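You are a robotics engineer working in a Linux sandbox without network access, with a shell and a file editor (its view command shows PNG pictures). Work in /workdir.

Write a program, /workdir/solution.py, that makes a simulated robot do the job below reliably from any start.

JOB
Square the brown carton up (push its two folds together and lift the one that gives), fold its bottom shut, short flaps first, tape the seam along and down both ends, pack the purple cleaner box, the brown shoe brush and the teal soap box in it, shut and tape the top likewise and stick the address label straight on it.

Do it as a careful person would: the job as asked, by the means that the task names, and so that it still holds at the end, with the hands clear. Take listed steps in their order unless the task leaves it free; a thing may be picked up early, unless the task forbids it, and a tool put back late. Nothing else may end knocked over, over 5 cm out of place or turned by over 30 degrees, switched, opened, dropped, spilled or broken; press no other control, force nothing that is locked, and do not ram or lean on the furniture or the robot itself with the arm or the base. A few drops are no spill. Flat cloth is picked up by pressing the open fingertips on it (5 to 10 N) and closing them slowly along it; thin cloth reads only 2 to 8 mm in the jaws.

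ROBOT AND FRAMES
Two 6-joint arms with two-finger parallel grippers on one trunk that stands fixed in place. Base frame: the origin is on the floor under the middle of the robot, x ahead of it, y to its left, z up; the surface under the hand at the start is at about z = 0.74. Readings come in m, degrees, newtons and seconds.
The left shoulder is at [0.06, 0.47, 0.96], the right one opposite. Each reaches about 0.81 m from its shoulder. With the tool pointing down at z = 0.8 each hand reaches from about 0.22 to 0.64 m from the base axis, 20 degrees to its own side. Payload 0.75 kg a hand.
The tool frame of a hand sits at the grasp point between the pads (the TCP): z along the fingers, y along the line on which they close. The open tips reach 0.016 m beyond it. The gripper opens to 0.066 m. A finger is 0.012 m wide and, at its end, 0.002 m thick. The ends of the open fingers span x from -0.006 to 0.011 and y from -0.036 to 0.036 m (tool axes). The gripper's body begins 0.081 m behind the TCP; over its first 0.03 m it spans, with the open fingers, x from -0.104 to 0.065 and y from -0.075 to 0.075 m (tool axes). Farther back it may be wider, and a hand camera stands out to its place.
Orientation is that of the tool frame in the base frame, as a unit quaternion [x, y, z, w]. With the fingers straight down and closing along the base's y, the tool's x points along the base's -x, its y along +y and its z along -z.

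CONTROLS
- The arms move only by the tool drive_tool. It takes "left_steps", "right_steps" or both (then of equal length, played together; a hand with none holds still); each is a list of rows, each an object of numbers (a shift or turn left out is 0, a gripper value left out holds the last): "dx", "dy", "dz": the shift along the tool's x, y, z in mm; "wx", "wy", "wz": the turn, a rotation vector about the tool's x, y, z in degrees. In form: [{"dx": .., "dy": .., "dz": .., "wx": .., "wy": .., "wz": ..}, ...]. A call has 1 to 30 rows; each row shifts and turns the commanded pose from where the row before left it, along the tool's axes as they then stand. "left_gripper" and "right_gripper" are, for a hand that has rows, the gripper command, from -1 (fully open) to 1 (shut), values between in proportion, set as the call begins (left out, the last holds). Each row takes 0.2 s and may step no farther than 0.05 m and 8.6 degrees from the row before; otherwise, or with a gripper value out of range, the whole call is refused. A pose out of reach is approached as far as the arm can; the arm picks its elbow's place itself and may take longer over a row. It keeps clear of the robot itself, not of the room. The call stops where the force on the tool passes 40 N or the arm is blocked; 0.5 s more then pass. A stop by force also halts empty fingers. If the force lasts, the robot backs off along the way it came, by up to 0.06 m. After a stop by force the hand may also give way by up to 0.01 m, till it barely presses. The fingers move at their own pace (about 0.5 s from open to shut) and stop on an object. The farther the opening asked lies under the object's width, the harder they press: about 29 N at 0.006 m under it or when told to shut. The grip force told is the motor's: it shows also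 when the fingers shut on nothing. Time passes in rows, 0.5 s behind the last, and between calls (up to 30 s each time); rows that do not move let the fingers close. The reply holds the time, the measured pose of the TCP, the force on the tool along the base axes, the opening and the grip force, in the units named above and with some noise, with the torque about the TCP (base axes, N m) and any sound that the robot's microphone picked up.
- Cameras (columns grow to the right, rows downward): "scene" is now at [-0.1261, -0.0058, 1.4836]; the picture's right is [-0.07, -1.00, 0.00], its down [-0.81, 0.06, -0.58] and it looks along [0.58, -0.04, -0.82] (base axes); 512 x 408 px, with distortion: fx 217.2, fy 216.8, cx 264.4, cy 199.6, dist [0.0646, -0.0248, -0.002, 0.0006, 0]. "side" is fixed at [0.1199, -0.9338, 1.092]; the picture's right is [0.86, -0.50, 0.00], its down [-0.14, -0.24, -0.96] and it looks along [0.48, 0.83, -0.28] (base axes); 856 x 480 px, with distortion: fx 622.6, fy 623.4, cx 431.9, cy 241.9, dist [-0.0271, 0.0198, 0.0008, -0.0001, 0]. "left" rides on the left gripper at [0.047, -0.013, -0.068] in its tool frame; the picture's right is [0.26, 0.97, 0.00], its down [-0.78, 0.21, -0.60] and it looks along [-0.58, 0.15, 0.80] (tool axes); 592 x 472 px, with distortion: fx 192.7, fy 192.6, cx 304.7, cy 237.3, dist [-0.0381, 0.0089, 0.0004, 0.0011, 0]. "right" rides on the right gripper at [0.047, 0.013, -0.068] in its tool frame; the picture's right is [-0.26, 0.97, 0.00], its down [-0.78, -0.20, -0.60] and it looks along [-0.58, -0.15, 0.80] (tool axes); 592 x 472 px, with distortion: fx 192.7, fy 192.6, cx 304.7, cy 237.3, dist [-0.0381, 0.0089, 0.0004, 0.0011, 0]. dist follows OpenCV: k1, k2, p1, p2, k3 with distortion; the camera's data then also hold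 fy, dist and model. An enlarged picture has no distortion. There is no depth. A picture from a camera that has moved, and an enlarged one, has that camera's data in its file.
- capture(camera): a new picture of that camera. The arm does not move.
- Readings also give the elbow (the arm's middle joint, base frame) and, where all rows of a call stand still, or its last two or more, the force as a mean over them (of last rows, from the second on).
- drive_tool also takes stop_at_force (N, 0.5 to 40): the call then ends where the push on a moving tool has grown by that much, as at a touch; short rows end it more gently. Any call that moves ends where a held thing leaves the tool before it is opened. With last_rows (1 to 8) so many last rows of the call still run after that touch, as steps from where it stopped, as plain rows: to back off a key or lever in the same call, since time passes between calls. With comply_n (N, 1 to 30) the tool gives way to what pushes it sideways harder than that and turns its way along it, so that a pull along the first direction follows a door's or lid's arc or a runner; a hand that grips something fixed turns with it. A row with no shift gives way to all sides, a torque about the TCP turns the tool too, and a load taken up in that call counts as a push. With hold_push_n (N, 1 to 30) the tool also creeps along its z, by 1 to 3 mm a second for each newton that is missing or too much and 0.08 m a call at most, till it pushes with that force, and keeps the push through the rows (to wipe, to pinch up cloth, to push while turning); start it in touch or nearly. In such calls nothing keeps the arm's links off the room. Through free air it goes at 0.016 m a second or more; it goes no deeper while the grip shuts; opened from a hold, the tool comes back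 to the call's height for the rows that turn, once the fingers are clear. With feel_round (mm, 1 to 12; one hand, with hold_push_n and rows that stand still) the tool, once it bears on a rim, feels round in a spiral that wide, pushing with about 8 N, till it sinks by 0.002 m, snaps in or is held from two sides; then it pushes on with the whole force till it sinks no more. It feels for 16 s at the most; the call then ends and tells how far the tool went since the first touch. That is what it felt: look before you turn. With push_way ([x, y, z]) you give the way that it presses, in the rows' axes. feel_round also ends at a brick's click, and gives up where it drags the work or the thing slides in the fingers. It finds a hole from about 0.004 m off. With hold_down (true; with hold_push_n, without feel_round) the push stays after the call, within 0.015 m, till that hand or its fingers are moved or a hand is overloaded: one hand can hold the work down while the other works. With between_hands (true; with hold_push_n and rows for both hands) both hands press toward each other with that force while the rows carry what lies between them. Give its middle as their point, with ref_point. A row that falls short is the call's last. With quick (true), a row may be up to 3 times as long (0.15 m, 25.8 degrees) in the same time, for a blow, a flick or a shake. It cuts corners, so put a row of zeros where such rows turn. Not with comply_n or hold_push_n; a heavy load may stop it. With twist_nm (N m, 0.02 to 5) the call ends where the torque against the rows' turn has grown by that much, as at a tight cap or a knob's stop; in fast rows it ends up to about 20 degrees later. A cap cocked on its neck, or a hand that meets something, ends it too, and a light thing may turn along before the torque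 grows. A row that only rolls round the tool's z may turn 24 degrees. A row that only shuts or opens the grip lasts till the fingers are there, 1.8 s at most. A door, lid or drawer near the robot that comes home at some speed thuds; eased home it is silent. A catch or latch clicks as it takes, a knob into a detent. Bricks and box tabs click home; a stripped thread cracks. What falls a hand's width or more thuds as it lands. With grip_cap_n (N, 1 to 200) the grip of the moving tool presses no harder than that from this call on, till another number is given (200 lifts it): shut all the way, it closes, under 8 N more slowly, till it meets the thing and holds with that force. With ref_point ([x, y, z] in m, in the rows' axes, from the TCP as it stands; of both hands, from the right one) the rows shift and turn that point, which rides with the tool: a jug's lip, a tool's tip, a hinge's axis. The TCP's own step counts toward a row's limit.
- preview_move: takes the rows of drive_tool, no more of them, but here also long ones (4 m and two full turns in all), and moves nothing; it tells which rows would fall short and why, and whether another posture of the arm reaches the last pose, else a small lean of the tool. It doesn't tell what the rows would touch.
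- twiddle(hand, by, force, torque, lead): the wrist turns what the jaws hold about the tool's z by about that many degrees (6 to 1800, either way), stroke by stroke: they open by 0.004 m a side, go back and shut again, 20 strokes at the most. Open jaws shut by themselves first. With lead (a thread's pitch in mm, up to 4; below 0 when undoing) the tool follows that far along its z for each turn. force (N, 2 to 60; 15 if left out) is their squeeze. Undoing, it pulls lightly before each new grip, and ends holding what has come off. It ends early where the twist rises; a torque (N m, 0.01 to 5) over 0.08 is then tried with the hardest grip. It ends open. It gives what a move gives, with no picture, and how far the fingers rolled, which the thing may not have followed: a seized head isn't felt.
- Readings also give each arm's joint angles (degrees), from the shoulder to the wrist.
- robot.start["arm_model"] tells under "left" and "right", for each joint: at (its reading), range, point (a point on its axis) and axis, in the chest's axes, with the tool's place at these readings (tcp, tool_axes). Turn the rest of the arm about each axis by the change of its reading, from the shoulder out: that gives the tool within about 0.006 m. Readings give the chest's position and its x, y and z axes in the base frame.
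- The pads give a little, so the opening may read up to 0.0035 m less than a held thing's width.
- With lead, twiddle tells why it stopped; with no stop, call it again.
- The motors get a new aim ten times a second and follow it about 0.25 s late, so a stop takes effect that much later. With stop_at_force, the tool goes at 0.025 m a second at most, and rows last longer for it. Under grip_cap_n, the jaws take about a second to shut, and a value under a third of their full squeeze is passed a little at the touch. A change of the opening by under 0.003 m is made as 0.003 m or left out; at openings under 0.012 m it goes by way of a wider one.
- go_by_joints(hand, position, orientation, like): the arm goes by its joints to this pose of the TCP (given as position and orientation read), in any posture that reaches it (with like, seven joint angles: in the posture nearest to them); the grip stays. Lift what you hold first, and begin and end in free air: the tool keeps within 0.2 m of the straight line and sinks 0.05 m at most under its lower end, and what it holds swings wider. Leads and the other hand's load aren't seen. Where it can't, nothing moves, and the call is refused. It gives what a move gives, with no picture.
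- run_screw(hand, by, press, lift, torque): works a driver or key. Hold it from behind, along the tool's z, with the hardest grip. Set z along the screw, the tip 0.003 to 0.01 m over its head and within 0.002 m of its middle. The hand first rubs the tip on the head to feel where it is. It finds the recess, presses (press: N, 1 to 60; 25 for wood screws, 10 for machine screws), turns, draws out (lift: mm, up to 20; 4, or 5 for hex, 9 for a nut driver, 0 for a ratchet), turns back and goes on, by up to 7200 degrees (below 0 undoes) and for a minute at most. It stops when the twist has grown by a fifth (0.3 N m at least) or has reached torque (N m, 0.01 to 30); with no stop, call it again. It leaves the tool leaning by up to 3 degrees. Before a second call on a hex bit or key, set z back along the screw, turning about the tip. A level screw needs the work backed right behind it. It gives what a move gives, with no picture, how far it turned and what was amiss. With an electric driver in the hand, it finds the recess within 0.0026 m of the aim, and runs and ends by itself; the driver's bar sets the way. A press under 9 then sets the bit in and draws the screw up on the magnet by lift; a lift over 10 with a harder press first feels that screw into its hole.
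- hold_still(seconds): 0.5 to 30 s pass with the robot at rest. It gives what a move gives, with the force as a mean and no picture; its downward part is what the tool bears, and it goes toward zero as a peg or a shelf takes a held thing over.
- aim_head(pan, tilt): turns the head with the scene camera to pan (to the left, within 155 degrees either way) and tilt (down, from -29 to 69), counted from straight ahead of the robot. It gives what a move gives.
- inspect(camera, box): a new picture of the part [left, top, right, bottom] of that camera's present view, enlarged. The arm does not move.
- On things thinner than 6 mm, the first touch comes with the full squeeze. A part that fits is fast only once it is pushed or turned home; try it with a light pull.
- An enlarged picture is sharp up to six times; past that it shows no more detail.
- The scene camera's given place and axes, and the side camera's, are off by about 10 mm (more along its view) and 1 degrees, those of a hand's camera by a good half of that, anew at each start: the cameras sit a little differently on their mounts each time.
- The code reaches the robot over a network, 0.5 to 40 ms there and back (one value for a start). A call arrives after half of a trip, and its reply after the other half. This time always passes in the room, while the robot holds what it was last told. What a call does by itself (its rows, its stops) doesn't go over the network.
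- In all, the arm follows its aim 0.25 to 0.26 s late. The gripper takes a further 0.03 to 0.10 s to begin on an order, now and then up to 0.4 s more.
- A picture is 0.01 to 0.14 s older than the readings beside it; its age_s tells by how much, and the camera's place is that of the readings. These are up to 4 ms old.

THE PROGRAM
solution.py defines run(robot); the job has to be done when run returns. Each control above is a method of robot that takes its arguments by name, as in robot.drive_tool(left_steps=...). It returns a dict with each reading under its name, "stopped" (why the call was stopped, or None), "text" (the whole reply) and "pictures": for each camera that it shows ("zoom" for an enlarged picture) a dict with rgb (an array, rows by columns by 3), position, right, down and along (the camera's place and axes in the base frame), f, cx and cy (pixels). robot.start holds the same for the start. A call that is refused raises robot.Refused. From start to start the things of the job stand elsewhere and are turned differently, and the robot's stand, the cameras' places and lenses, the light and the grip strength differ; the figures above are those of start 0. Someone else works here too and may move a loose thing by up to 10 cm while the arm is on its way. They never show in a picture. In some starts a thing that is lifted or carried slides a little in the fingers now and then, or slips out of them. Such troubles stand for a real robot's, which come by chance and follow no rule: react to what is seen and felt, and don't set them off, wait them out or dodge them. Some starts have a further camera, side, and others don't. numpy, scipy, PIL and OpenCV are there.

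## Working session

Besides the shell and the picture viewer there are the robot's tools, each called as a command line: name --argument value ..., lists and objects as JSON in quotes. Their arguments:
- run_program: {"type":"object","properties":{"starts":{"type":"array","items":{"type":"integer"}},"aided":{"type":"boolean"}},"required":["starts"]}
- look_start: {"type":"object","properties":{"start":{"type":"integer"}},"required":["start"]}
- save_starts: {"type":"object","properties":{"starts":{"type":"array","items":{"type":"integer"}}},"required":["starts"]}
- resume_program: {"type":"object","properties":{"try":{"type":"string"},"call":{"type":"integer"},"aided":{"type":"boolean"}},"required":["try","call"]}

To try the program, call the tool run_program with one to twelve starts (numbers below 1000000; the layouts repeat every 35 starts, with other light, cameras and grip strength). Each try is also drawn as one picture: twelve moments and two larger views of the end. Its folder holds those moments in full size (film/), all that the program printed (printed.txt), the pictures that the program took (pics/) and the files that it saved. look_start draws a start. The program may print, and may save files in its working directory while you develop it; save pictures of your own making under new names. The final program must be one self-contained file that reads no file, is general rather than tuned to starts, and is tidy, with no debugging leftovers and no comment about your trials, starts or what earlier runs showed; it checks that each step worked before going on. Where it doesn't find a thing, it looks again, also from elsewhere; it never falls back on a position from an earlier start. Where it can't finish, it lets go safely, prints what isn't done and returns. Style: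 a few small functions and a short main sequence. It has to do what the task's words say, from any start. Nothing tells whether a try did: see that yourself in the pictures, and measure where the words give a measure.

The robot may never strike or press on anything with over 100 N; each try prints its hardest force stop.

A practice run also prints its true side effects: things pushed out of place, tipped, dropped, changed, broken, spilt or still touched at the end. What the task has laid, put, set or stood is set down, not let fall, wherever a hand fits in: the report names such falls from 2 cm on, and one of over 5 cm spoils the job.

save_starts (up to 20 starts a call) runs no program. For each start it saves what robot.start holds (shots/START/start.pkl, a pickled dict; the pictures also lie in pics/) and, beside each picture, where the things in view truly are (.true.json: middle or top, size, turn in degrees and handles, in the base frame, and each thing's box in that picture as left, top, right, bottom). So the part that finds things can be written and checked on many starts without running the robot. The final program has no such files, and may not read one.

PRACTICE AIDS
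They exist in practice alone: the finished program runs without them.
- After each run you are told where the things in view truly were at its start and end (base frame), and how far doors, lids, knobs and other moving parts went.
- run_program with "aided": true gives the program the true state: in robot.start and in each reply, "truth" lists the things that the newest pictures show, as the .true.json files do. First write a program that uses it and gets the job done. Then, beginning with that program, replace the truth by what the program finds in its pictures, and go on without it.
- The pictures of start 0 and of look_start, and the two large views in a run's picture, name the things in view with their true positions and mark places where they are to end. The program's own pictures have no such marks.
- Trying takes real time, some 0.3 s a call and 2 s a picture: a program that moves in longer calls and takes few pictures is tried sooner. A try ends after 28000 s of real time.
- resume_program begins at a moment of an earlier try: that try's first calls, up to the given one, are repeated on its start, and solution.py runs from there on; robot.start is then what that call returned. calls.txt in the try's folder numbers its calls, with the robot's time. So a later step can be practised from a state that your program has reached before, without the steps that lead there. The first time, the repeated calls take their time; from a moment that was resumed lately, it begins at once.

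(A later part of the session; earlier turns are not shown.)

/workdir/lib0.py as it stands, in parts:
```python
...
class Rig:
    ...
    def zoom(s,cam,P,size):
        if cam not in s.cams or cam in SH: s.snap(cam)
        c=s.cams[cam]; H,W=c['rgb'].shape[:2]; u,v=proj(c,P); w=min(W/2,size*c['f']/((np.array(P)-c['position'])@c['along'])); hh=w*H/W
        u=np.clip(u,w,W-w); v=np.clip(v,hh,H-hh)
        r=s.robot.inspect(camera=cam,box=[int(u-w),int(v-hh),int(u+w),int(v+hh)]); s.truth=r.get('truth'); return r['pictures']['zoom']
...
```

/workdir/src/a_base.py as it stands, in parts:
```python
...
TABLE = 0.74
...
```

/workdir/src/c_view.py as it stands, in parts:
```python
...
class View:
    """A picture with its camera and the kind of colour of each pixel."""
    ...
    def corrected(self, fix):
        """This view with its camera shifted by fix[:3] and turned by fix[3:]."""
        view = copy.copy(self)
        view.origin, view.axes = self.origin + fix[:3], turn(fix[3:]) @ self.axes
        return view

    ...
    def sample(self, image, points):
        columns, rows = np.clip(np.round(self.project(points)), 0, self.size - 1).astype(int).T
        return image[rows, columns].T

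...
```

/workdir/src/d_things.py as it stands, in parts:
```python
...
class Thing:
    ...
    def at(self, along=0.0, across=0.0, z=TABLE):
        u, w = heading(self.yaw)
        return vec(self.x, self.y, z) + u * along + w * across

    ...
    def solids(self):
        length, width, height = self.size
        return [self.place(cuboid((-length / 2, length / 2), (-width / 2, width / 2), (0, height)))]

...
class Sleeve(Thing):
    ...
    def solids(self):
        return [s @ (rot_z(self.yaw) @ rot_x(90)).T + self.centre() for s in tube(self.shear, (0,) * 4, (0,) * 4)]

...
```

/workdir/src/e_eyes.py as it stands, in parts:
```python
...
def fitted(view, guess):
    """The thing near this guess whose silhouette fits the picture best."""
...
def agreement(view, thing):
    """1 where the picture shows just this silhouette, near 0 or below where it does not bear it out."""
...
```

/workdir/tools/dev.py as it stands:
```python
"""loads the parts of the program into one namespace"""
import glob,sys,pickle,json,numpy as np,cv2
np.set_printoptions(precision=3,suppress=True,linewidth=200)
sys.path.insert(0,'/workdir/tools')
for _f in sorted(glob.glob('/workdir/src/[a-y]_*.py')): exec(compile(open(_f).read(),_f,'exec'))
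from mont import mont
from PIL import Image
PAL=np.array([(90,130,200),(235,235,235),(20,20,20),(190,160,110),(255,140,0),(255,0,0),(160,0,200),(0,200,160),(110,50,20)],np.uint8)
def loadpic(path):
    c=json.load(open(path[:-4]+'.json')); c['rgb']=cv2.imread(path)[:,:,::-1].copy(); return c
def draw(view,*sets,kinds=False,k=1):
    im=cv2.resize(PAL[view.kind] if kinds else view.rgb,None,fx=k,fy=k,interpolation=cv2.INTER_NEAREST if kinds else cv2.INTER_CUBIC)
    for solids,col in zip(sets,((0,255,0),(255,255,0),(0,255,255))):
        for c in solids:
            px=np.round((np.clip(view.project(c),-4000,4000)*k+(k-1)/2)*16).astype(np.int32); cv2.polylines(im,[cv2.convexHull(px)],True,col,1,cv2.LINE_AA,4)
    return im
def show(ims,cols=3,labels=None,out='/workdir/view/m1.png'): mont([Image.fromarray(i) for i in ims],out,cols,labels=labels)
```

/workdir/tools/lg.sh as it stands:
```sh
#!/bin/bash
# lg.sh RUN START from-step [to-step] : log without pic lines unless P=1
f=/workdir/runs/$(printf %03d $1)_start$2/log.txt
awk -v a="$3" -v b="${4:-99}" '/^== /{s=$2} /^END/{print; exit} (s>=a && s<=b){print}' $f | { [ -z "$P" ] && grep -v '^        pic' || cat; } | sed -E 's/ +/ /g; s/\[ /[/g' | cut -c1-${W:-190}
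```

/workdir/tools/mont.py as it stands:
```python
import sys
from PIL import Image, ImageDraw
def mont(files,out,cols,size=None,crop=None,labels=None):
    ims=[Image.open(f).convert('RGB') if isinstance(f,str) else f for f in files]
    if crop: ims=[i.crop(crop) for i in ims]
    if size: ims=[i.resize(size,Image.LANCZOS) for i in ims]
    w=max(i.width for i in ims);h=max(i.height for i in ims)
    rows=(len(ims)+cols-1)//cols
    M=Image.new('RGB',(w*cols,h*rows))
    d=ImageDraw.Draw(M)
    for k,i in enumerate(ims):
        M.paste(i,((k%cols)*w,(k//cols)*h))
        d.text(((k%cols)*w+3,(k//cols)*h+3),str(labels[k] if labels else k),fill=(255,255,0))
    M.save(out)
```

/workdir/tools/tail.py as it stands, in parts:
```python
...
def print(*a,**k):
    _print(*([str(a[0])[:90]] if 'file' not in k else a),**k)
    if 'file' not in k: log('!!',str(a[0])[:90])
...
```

View /workdir/view/m1.png

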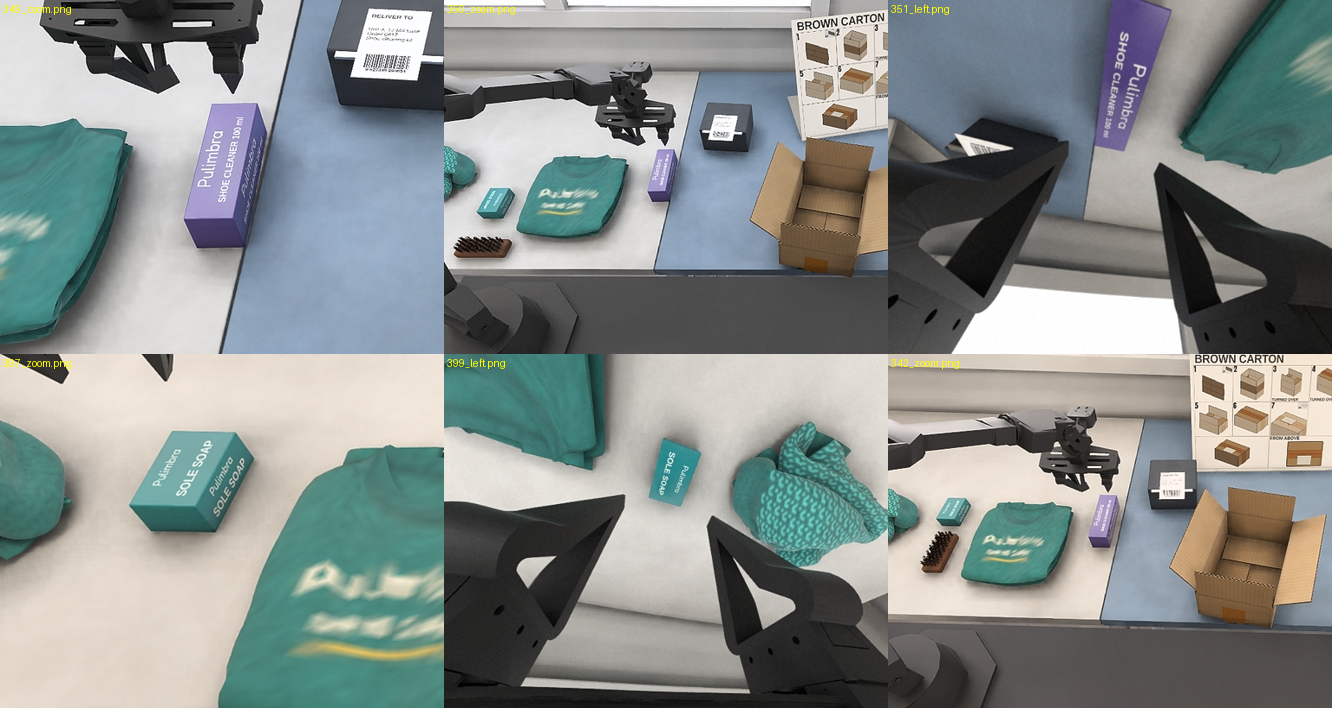

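```bash
cd /workdir/tools && cat > t17.py <<'E'
from dev import *
def load(run,s):
    r=f'/workdir/runs/{run:03d}_start{s}/'; Z=sorted(glob.glob(r+'pics/*zoom.png'))
    F=[(p,*[None if x is None else globals()[x[0]](**x[1]) for x in (g,f)],a,b) for p,g,f,a,b in pickle.load(open(r+'finds.pkl','rb'))]
    return Z,F
if __name__=='__main__':
  ims=[]
  for s,n in ((5,95),(7,112),(7,95)):
    Z,F=load(81,s); p,g,f,fix,white=next(x for x in F if x[0]==n)
    v=View(loadpic(Z[p-1 if f is None else p-2]),white).corrected(fix); t=fitted(v,g); print(white,v.white,t.x,t.y,agreement(v,t))
    for dz in (g.size[2],):
        pts=np.array([t.at(a,b,TABLE+dz) for a in (-.025,0,.025) for b in (-.015,.016)]); print(v.sample(v.hue,pts),v.sample(v.light,pts))
    ims.append(draw(v,t.solids(),kinds=True))
  show(ims)
E
python t17.py
```

```text
[162.84 161.12 158.6 ] [253.11 249.28 243.1 ] 0.4837500000000003 0.30850000000000005 -0.4405532794560441
[[0.037 0.024 0.036 0.03  0.042 0.035]
 [0.268 0.208 0.274 0.251 0.295 0.269]] [0.742 0.749 0.725 0.729 0.703 0.723]
[178.77 171.76 161.2 ] [178.77 171.76 161.2 ] 0.5136507446320456 0.6593945901796684 0.11993620414673045
[[-0.42  -0.431 -0.388 -0.386 -0.375 -0.369]
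 [ 0.048  0.047  0.051  0.053  0.049  0.053]] [0.915 0.917 0.915 0.917 0.924 0.928]
[178.77 171.76 161.2 ] [261.96 246.24 228.8 ] 0.4912500000000003 0.2785 -0.49682714053370414
[[ 0.043 -0.     0.035  0.029  0.039  0.031]
 [ 0.306  0.165  0.3    0.275  0.309  0.275]] [0.712 0.878 0.72  0.742 0.712 0.738]
```

View /workdir/view/m1.png

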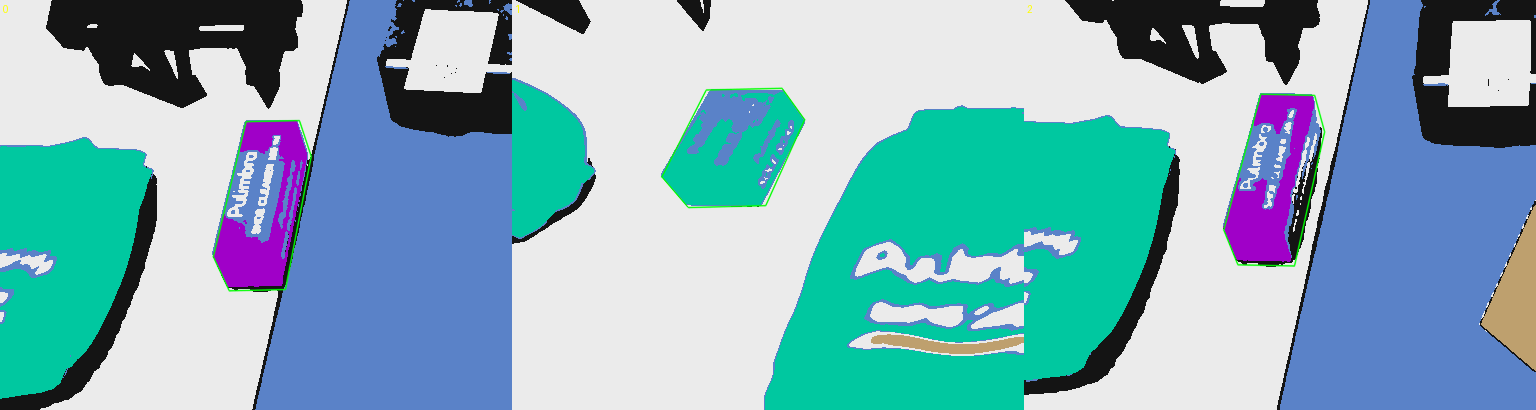

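```bash
cd /workdir/tools && P=1 ./lg.sh 81 7 6 6 | grep  'line\|gun cap' | cut -c1-150 | head -16; echo; P=1 ./lg.sh 81 1 6 6 | grep  'line\|heard\|bare\|seam:5\|tape:' | cut -c1-140 | sed 's/err.*|//' | head -60
```

```text
 gun cap4 sag29 skew-2 roller[0.171 0.023 0.089] [-4 4 -5]
 gun cap5 sag46 skew-0 roller[0.142 0.029 0.136] [2 5 0]
 line pic67 [40 36 124] 16 > [40 30 122] 16 TRUE[38 35 125] 16 lean-3
 gun cap6 sag48 skew-2 roller[0.139 0.025 0.139] [4 4 0]
 line pic68 [51 -7 69] 1 > [51 -9 69] 1 TRUE[41 -10 71] 1 lean-1
 gun cap7 sag46 skew-1 roller[0.143 0.027 0.133] [3 3 2]
 line pic70 [148 -4 63] -1 > [148 -9 63] -3 TRUE[141 -5 61] -3 lean3
 gun cap8 sag46 skew-2 roller[0.143 0.022 0.139] [4 4 0]
 line pic72 [105 9 26] 1 > [105 7 26] 2 TRUE[99 9 26] 2 lean-0
 line pic73 [99 1 13] 2 > [99 1 13] 2 TRUE[90 2 16] 2 lean-2
 line pic74 [52 0 12] 2 > [52 0 12] 2 TRUE[41 -1 16] 2 lean-2
 line pic75 [0 0 11] 2 > [0 -8 10] 0 TRUE[-13 -8 16] 0 lean-4
 line pic76 [-48 -1 10] 2 > [-48 -5 10] 1 TRUE[-62 -9 15] 0 lean-4
 line pic77 [-107 -4 4] 1 > [-107 -6 4] 1 TRUE[-120 -11 9] 0 lean-5
 gun cap9 sag40 skew2 roller[0.154 0.035 0.121] [4 4 3]
 line pic78 [-124 -11 19] -3 > [-124 -11 19] -2 TRUE[-123 -14 16] 0 lean63

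 find pic64 tape:4 carton (0.359 -0.079 -20) right61  c[0.359 -0.078 0.861] yaw-21.7 uz0.00 vz-1.00 th88 bb90 bt8 fb53 lb96 rb9
 line pic65 [44 -25 122] -3 > [44 -28 122] -4 TRUE[41 -31 122] -4 lean-2
 line pic66 [44 -15 72] 0 > [44 -17 72] -0 TRUE[40 -21 71] -0 lean-1
 208 293.8 tack:4 d20 R[1 -1 20] w22 F17 heard: rip 
 209 295.9 tack:5 d8 R[1 -1 -3] w22 F28 heard: rip 
 find pic67 tape:8 carton (0.362 -0.079 -20)  c[0.36 -0.077 0.861] yaw-21.8 uz0.00 vz-1.00 th88 bb91 bt9 fb53 lb96 rb97 0.1s
 line pic68 [146 -15 60] -6 > [146 -13 60] -5 TRUE[146 -13 58] -4 lean-3
 220 306.5 far_end:3 d11 R[6 -7 -4] w22 F14 heard: rip, rip 
 line pic70 [109 9 26] 2 > [109 8 26] 2 TRUE[106 0 25] 1 lean2
 229 315.0 seam:5 d7 R[-1 -1 19] w22 F19 
 line pic71 [100 1 9] 2 > [100 3 10] 3 TRUE[96 -1 10] 3 lean-1
 231 317.2 seam:5 d8 R[1 -1 18] w22 F18 
 line pic72 [52 1 9] 2 > [52 2 9] 3 TRUE[46 -3 10] 2 lean-1
 233 319.4 seam:5 d8 R[1 1 19] w22 F15 heard: snap 
 line pic73 [1 3 10] 3 > [1 3 10] 3 TRUE[-4 -3 10] 2 lean-1
 235 321.6 seam:5 d8 R[0 0 19] w22 F16 
 line pic74 [-49 0 9] 3 > [-49 0 9] 3 TRUE[-53 -7 10] 2 lean-1
 237 323.9 seam:5 d8 R[1 1 19] w22 F15 
 line pic75 [-99 1 9] 3 > [-99 0 9] 3 TRUE[-105 -4 10] 3 lean-2
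 line pic76 [-117 -2 24] -1 > [-117 -5 24] -1 TRUE[-114 -7 21] -0 lean64
 find pic77 tape:18 carton (0.362 -0.078 -21)  c[0.36 -0.076 0.861] yaw-21.9 uz0.00 vz-1.00 th89 bb91 bt9 fb42 lb96 rb102 0.1s
 bare pic78 {'seam', 'near end'}
 line pic79 [109 -4 23] -1 > [109 5 23] 2 TRUE[116 5 18] 2 lean4
 261 351.0 seam:5 d7 R[-2 -1 23] w22 F17 
 line pic80 [100 1 13] 3 > [100 1 13] 3 TRUE[108 -5 10] 2 lean3
 263 353.2 seam:5 d8 R[1 -4 24] w22 F16 
 line pic81 [58 -2 13] 2 > [58 -2 13] 2 TRUE[68 -5 9] 3 lean5
 265 355.4 seam:5 d8 R[1 -3 23] w22 F15 
 line pic82 [7 1 13] 3 > [7 0 13] 2 TRUE[18 -5 9] 2 lean5
 267 357.6 seam:5 d8 R[1 -3 24] w22 F15 
 line pic83 [-43 2 14] 3 > [-43 -2 14] 2 TRUE[-32 -4 9] 3 lean5
 269 359.8 seam:5 d8 R[1 -3 23] w22 F14 
 line pic84 [-94 -1 13] 3 > [-94 -1 13] 3 TRUE[-82 -4 9] 3 lean5
 line pic85 [-102 6 41] 2 > [-102 5 41] 2 TRUE[-100 -3 39] 2 lean70
 find pic86 tape:18 carton (0.362 -0.078 -21)  c[0.361 -0.076 0.861] yaw-21.9 uz0.00 vz-1.00 th89 bb91 bt10 fb42 lb99 rb103 0.1
 bare pic87 {'seam', 'near end'}
 line pic88 [110 -3 26] -1 > [110 -4 26] -1 TRUE[116 -6 25] -1 lean4
 293 387.3 seam:5 d7 R[-5 1 21] w22 F18 
 line pic89 [92 1 11] 2 > [92 1 11] 2 TRUE[102 -1 10] 3 lean3
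 295 389.5 seam:5 d8 R[-3 -1 22] w22 F17 
 line pic90 [49 1 12] 3 > [49 1 12] 3 TRUE[58 -4 9] 2 lean3
 297 391.7 seam:5 d8 R[-4 0 22] w22 F16 
 line pic91 [-4 1 12] 3 > [-4 1 12] 3 TRUE[6 -5 10] 3 lean3
 299 393.9 seam:5 d8 R[-4 -1 21] w22 F16 
 line pic92 [-54 1 12] 3 > [-54 -2 12] 3 TRUE[-44 -5 9] 3 lean2
 301 396.1 seam:5 d8 R[-3 -2 21] w22 F15 
 line pic93 [-104 -1 12] 3 > [-104 -1 12] 3 TRUE[-95 -6 9] 3 lean2
 line pic94 [-116 -4 23] -1 > [-116 -6 23] -1 TRUE[-112 -10 23] -0 lean65
 find pic95 tape:18 carton (0.367 -0.077 -20)  c[0.365 -0.076 0.861] yaw-21.5 uz-0.00 vz-1.00 th90 bb91 bt10 fb42 lb101 rb98 0.
 bare pic96 {'seam', 'near end'}
 line pic97 [99 -4 30] -1 > [99 0 30] -1 TRUE[108 1 27] -1 lean1
 323 422.1 seam:5 d7 R[-3 -2 23] w22 F17 heard: rip 
 line pic98 [98 0 13] 2 > [98 0 13] 2 TRUE[106 -1 11] 2 lean2
 325 424.4 seam:5 d8 R[-1 -3 24] w22 F12 heard: rip 
 line pic99 [54 0 14] 3 > [54 0 14] 3 TRUE[60 -2 11] 3 lean3
 327 426.8 seam:5 d8 R[-1 -4 24] w22 F16 heard: rip, rip 
 line pic100 [5 0 14] 3 > [5 0 14] 3 TRUE[12 -4 11] 3 lean3
 329 429.0 seam:5 d8 R[-1 -4 24] w22 F16 heard: rip, rip 
 line pic101 [-46 2 14] 3 > [-46 2 14] 3 TRUE[-40 -4 11] 3 lean2
 331 431.2 seam:5 d8 R[0 -4 24] w22 F16 heard: rip 
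```

```bash
cd /workdir; wc -l src/*
```

```text
  111 src/a_base.py
  308 src/b_robot.py
  118 src/c_view.py
  193 src/d_things.py
  168 src/e_eyes.py
   59 src/f_calibrate.py
   98 src/g_job.py
  141 src/h_goods.py
  125 src/i_erect.py
  208 src/j_fold.py
  165 src/k_tape.py
   68 src/l_label.py
   62 src/m_main.py
 1824 total
```

```bash
cd /workdir; cat src/a_base.py src/b_robot.py
```

```text
"""Erects, tapes, packs, closes and labels the brown carton with two arms.

Lengths are in metres, angles in degrees, places in the base frame. A pose is (position, rotation matrix).
Everything is found by fitting silhouettes of known shapes to the colours in the head camera's pictures.
"""
import copy
import itertools
import math
import re
from contextlib import suppress
from dataclasses import dataclass, replace

import cv2
import numpy as np
from scipy.optimize import least_squares
from scipy.spatial.transform import Rotation

TABLE = 0.74
UP = np.array([0.0, 0.0, 1.0])
LEFT, RIGHT = "left", "right"
SIDE = {LEFT: 1, RIGHT: -1}


class Failed(Exception):
    """A step could not be done."""


class Stopped(Failed):
    """A move ended because the hand pushed too hard."""


class GaveUp(Exception):
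    """A step failed again and again."""


# ------------------------------------------------------------------ geometry

def vec(*values):
    return np.array(values, float)


def sin(angle):
    return math.sin(math.radians(angle))


def cos(angle):
    return math.cos(math.radians(angle))


def unit(v):
    return np.asarray(v, float) / np.linalg.norm(v)


def wrap(angle, period=360):
    return (angle + period / 2) % period - period / 2


def turn(rotvec):
    return cv2.Rodrigues(np.radians(np.asarray(rotvec, float)))[0]


def turn_of(R):
    return Rotation.from_matrix(R).as_rotvec(degrees=True)


def rot_x(a):
    return np.array([[1, 0, 0], [0, cos(a), -sin(a)], [0, sin(a), cos(a)]])


def rot_y(a):
    return np.array([[cos(a), 0, sin(a)], [0, 1, 0], [-sin(a), 0, cos(a)]])


def rot_z(a):
    return np.array([[cos(a), -sin(a), 0], [sin(a), cos(a), 0], [0, 0, 1]])


def heading(yaw):
    """The level direction at this yaw and the one to its left."""
    return vec(cos(yaw), sin(yaw), 0), vec(-sin(yaw), cos(yaw), 0)


def tilted(toward, angle):
    """Straight down, tilted toward a level direction."""
    return toward * sin(angle) - UP * cos(angle)


def frame(z, x):
    """The tool orientation with fingers along z and its x axis nearest to x."""
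    z = unit(z)
    x = unit(x - (x @ z) * z)
    return np.column_stack([x, np.cross(z, x), z])


def blend(a, b, part):
    return a[0] + (b[0] - a[0]) * part, a[1] @ turn(turn_of(a[1].T @ b[1]) * part)


def shifted(pose, by):
    return pose[0] + by, pose[1]


def cuboid(xs, ys, zs):
    return np.array(list(itertools.product(xs, ys, zs)), float)


CORNERS = cuboid((-1, 1), (-1, 1), (-1, 1))


def cylinder(x, y, radius, zs):
    return np.array([(x + radius * cos(a), y + radius * sin(a), z) for z in zs for a in range(0, 360, 12)])


# ------------------------------------------------------------------ the arms

SHOULDER = {LEFT: vec(.06, .47, .96), RIGHT: vec(.06, -.47, .96)}
UPPER_ARM, FOREARM, HAND, KINK = .3059, .3, .2, 11.2
LIMITS = np.array([(-175, 175), (-104, 70), (2, 178), (-175, 175), (-105, 126), (-175, 175)])
PLAY = vec(.22, .75, .42, .31, .36, .3)     # friction keeps each joint this far behind its aim
STIFFNESS = vec(250, 265, 227, 25, 37, 25)  # N m per radian
FINGERTIP, OPEN = vec(.003, 0, .016), .066
DOWN = np.diag([-1.0, 1.0, -1.0])
REST = {LEFT: (vec(.28, .50, 1.05), DOWN), RIGHT: (vec(.28, -.55, 1.05), DOWN)}
READY = {LEFT: (vec(.28, .28, 1.04), DOWN), RIGHT: (vec(.28, -.36, 1.04), DOWN)}


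def forward(hand, q):
    s = -SIDE[hand]
    upper, fore = rot_z(s * q[0]) @ rot_y(q[1] + KINK), rot_z(s * q[0]) @ rot_y(q[1] + q[2])
    R = fore @ rot_z(s * q[3]) @ rot_y(q[4]) @ rot_z(s * q[5])
    return SHOULDER[hand] + upper[:, 2] * UPPER_ARM + fore[:, 2] * FOREARM + R[:, 2] * HAND, R


def place_of(hand, q, point):
    p, R = forward(hand, q)
    return p + R @ point


def to_wrist(hand, pose):
    return pose[0] - pose[1][:, 2] * HAND - SHOULDER[hand]


def inverse(hand, pose, near=None, flipped=False):
    """The joint angles for a pose, or None out of reach. Near, if given, decides on the wrist's posture."""
    d, s = to_wrist(hand, pose), -SIDE[hand]
    span = np.linalg.norm(d)
    if not .1 < span < UPPER_ARM + FOREARM - .002:
        return None
    pan, dip = np.degrees([math.atan2(d[1], d[0]), math.acos(d[2] / span)])
    upper = dip - math.degrees(math.acos((UPPER_ARM ** 2 + span ** 2 - FOREARM ** 2) / (2 * UPPER_ARM * span)))
    fore = dip + math.degrees(math.acos((FOREARM ** 2 + span ** 2 - UPPER_ARM ** 2) / (2 * FOREARM * span)))
    M = (rot_z(pan) @ rot_y(fore)).T @ pose[1]
    wrist = np.degrees([s * math.atan2(M[1, 2], M[0, 2]), math.acos(np.clip(M[2, 2], -1, 1)),
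                        s * math.atan2(M[2, 1], -M[2, 0])])
    q = vec(s * pan, upper - KINK, fore - upper + KINK, *wrist)
    postures = q, wrap(q * vec(1, 1, 1, 1, -1, 1) + vec(0, 0, 0, 180, 0, 180))
    if near is None:
        return postures[flipped]
    return min((near + wrap(k - near) for k in postures), key=lambda k: np.abs(k - near).sum())


def room(q):
    """How far the joints are from their ends."""
    return -99.0 if q is None else float(np.minimum(q - LIMITS[:, 0], LIMITS[:, 1] - q).min())


def off_platform(pose):
    """How much nearer the hand could come to the robot's own platform."""
    x, _, z = pose[0] - pose[1][:, 2] * .12
    return math.hypot(max(x - .17, 0), max(z - .83, 0)) - .09


def reachable(hand, pose):
    """Whether the arm gets there with room to spare."""
    q = inverse(hand, pose)
    return off_platform(pose) > 0 and room(q) > 5 and q[4] > 15 and np.linalg.norm(to_wrist(hand, pose)) < .594


def spare_reach(hand, pose):
    """Roughly how much farther the arm could go before it is stretched or a joint is at its end."""
    return min(.6 - np.linalg.norm(to_wrist(hand, pose)), room(inverse(hand, pose)) / 400)


def by_tip(point, R):
    return point - R @ FINGERTIP, R


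def leaning(hand, pose, span=.588):
    """The pose, with the wrist leant toward the shoulder about the fingertips as far as the reach calls for."""
    tip = pose[0] + pose[1] @ FINGERTIP
    for _ in range(50):
        d = to_wrist(hand, pose)
        if np.linalg.norm(d) < span:
            break
        pose = by_tip(tip, turn(unit(np.cross(pose[1][:, 2], d))) @ pose[1])
    return pose


def rolled_within(hand, pose, least, most):
    """The pose, turned about the fingers no more than it takes to keep the last joint between these angles."""
    q, middle = inverse(hand, pose), (least + most) / 2
    return pose if q is None else forward(hand, np.r_[q[:5], np.clip(middle + wrap(q[5] - middle), least, most)])


def raised(waypoint, by):
    """A waypoint that much higher, or shifted by that vector; the hands lean if they have to."""
    return {hand: leaning(hand, shifted(pose, by if np.ndim(by) else UP * by)) for hand, pose in waypoint.items()}


def backed(waypoint, by):
    """A waypoint drawn back along the fingers."""
    return {hand: leaning(hand, shifted(pose, -pose[1][:, 2] * by)) for hand, pose in waypoint.items()}


def pushing(waypoint, force, point=FINGERTIP):
    """The waypoint at which the soft joints make the hands push with this force at this point of the tool."""
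    def beyond(hand, pose):
        q = inverse(hand, pose)
        if q is None:
            return pose
        levers = np.degrees([place_of(hand, q + nudge, point) - place_of(hand, q, point) for nudge in np.eye(6)])
        return forward(hand, q + np.degrees(levers @ force / STIFFNESS))

    return {hand: beyond(hand, pose) for hand, pose in waypoint.items()}


def rows_between(a, b, step, angle):
    distance, rotation = np.linalg.norm(b[0] - a[0]), np.linalg.norm(turn_of(a[1].T @ b[1]))
    return max(1, math.ceil(max(distance / step, rotation / angle) - 1e-6))


class Arm:
    """Where one arm is meant to be, and what is known of its errors."""

    def __init__(self, hand, reply):
        self.hand = hand
        self.offset = np.zeros(6)           # true joint angles minus those read
        self.start_from(reply)

    def reading(self, reply):
        return np.delete(reply[f"{self.hand}_joint angles"], 2)

    def start_from(self, reply):
        self.joints = self.reading(reply) + self.offset
        self.way, self.bias = np.zeros(6), np.zeros(6)
        self.command = self.aim(self.joints)

    def aim(self, q):
        """The command that brings the arm to these joint angles in spite of its weight and friction."""
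        upper, fore = sin(q[1] + KINK), sin(q[1] + q[2])
        hand = fore * cos(q[4]) + cos(q[1] + q[2]) * cos(q[3]) * sin(q[4])
        sag = vec(0, 1.17 * upper + .68 * fore + .16 * hand, .32 * fore + .13 * hand, 0, 0, 0)
        play = PLAY + vec(0, .39 * abs(sag[1]), 0, 0, 0, 0)
        return forward(self.hand, q - self.offset + self.bias + play * self.way - sag)

    def aims(self, path):
        """The commands for a path of joint angles; the first one only takes up the play."""
        commands = []
        for q in path:
            self.way = np.where(np.abs(q - self.joints) > .02, np.sign(q - self.joints), self.way)
            commands += [self.aim(q)] if commands else [self.aim(self.joints), self.aim(q)]
            self.joints = q
        return commands

    def correct(self, error):
        """Pushes on the joints that fell short, and turns gently back those that went too far."""
        back = (error * self.way <= 0) & (np.abs(error) > .15)
        self.bias = np.clip(self.bias + np.where(back, .3, 1) * error, -3, 3)
        self.way = np.where(back, .5 * np.sign(error), self.way)

    def row(self, pose):
        p, R = self.command
        self.command = pose
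        step = np.r_[R.T @ (pose[0] - p) * 1000, turn_of(R.T @ pose[1])]
        return dict(zip(("dx", "dy", "dz", "wx", "wy", "wz"), step.tolist()))


class Rig:
    """Moves the hands to true poses. A waypoint is a dict with a pose for one hand or for each."""

    def __init__(self, robot):
        self.robot, self.reply, self.heard = robot, robot.start, []
        self.arms = {hand: Arm(hand, robot.start) for hand in SIDE}
        self.taken = {}                     # the least width of what each hand took last

    def joints(self, hand):
        return self.arms[hand].reading(self.reply) + self.arms[hand].offset

    def pose(self, hand):
        return forward(hand, self.joints(hand))

    def goal(self, hand):
        return forward(hand, self.arms[hand].joints)

    def poses(self):
        return {hand: self.pose(hand) for hand in SIDE}

    def lag(self, hand):
        """How far something keeps the hand from its goal."""
        return np.linalg.norm(self.pose(hand)[0] - self.goal(hand)[0])

    def width(self, hand):
        return self.reply[f"{hand}_gripper_width"]

    def holds(self):
        return any(self.width(hand) > least for hand, least in self.taken.items())

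    def wait(self, seconds):
        self.reply = self.robot.hold_still(seconds=seconds)

    def grip(self, widths):
        """Sets the opening of the jaws; 0 shuts them."""
        self.play({hand: [self.arms[hand].command] * 3 for hand in widths}, widths)

    def take(self, hands, least, most):
        """Shuts the jaws and checks that they hold something of about the right width."""
        self.grip(dict.fromkeys(hands, 0))
        self.taken = dict.fromkeys(hands, least)
        if not all(least < self.width(hand) < most for hand in hands):
            raise Failed("the jaws did not close on the thing")

    def move(self, *waypoints, step=.04, jaws=None, settle=False):
        """Moves along straight lines, by this step at most in each row."""
        paths = {hand: [self.arms[hand].joints] for waypoint in waypoints for hand in waypoint}
        for waypoint in waypoints:
            starts = {hand: forward(hand, path[-1]) for hand, path in paths.items()}
            rows = max(rows_between(starts[hand], pose, step, 7.5) for hand, pose in waypoint.items())
            for row, (hand, path) in itertools.product(range(rows), paths.items()):
                q = inverse(hand, blend(starts[hand], waypoint.get(hand, starts[hand]), (row + 1) / rows), path[-1])
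                if room(q) < 1:
                    raise Failed(f"the {hand} arm does not reach")
                path.append(q)
        self.follow(paths, jaws, settle)

    def swing(self, waypoint, point=np.zeros(3), jaws=None, settle=False, flipped=False):
        """Turns the wrist joints evenly to a pose, while a point in the tool's frame goes straight there."""
        ends = {hand: inverse(hand, pose, flipped=flipped) for hand, pose in waypoint.items()}
        for hand, q in ends.items():
            if room(q) < 1:
                raise Failed(f"the {hand} arm does not reach")
            self.arms[hand].bias *= .5
        rows = max(max(math.ceil(np.abs(q - self.arms[hand].joints).max() / 7),
                       rows_between(self.goal(hand), waypoint[hand], .04, 7.5)) for hand, q in ends.items())
        self.follow({hand: straightened(hand, np.linspace(self.arms[hand].joints, q, rows + 1), point)
                     for hand, q in ends.items()}, jaws, settle)

    def touch(self, waypoint):
        """Lowers the hands in small steps till they are held up; returns how far above these poses that is."""
        def heights():
            return {hand: self.pose(hand)[0][2] - pose[0][2] for hand, pose in waypoint.items()}

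        self.move(raised(waypoint, .008), step=.015)
        free = waypoint
        for height in np.arange(.004, -.021, -.004):
            before = heights()
            self.move(raised(free, height))
            now = heights()
            free = {hand: free[hand] for hand in free if now[hand] < max(before[hand] - .0015, height + .002)}
            if not free:
                return now
        raise Failed("the fingertips feel nothing")

    def follow(self, paths, jaws, settle):
        self.play({hand: self.arms[hand].aims(path[1:]) for hand, path in paths.items()}, jaws)
        for hand in paths:                  # the arm may have flipped its wrist on the way
            q = inverse(hand, self.goal(hand), self.joints(hand))
            self.arms[hand].joints = self.arms[hand].joints if q is None else q
        for _ in range(2 if settle else 0):
            off = [hand for hand in paths if self.lag(hand) > .002]
            for arm in map(self.arms.get, off):
                arm.correct(arm.joints - self.joints(arm.hand))
            if off:
                self.play({hand: [self.arms[hand].aim(self.arms[hand].joints)] for hand in off})

    def play(self, commands, jaws=None):
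        """Sends commanded poses as rows, in as many calls as they need."""
        jaws = jaws or {}
        count = max(map(len, commands.values()))
        commands = {hand: [self.arms[hand].command] * count for hand in jaws} | commands
        rows, last = [], {hand: self.arms[hand].command for hand in commands}
        for poses in zip(*commands.values()):
            poses = dict(zip(commands, poses))
            parts = max(rows_between(last[hand], pose, .049, 8.5) for hand, pose in poses.items())
            rows += [{h: blend(last[h], pose, (i + 1) / parts) for h, pose in poses.items()} for i in range(parts)]
            last = poses
        grippers = {f"{hand}_gripper": 1 - 2 * min(width / OPEN, 1) for hand, width in jaws.items()}
        for first in range(0, len(rows), 30):
            steps = {f"{h}_steps": [self.arms[h].row(row[h]) for row in rows[first:first + 30]] for h in commands}
            self.reply = self.robot.drive_tool(**steps, **grippers)
            self.heard += re.findall(r"\b(rip|snap)\b", self.reply["text"])
            trouble = self.reply["stopped"] or "out of reach" in self.reply["text"] and "a pose is out of reach"
            if trouble:
                for hand in commands:
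                    self.arms[hand].start_from(self.reply)
                raise (Stopped if "force" in trouble else Failed)(trouble)

    def jump(self, hand, pose, flipped=False):
        """Goes by the joints through free air; this also clears any drift of the commanded pose."""
        arm = self.arms[hand]
        q = inverse(hand, pose, flipped=flipped)
        p, R = forward(hand, q - arm.offset)
        self.reply = self.robot.go_by_joints(hand=hand, position=p.tolist(), like=np.insert(q, 2, 0).tolist(),
                                             orientation=Rotation.from_matrix(R).as_quat().tolist())
        arm.start_from(self.reply)
        if self.reply["stopped"]:
            raise Failed(self.reply["stopped"])
        arm.joints, arm.command = q, (p, R)


def straightened(hand, path, point):
    """A path of joint angles, with shoulder and elbow set so that a point in the tool's frame goes straight."""
    line = np.linspace(place_of(hand, path[0], point), place_of(hand, path[-1], point), len(path))
    for q, target in zip(path[1:-1], line[1:-1]):
        for _ in range(3):
            here = place_of(hand, q, point)
            J = np.column_stack([place_of(hand, q + nudge, point) - here for nudge in np.eye(6)[:3]])
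            q[:3] += np.linalg.solve(J.T @ J + 2e-7 * np.eye(3), J.T @ (target - here))
            q[2] = max(q[2], KINK + 15)
    return path
```

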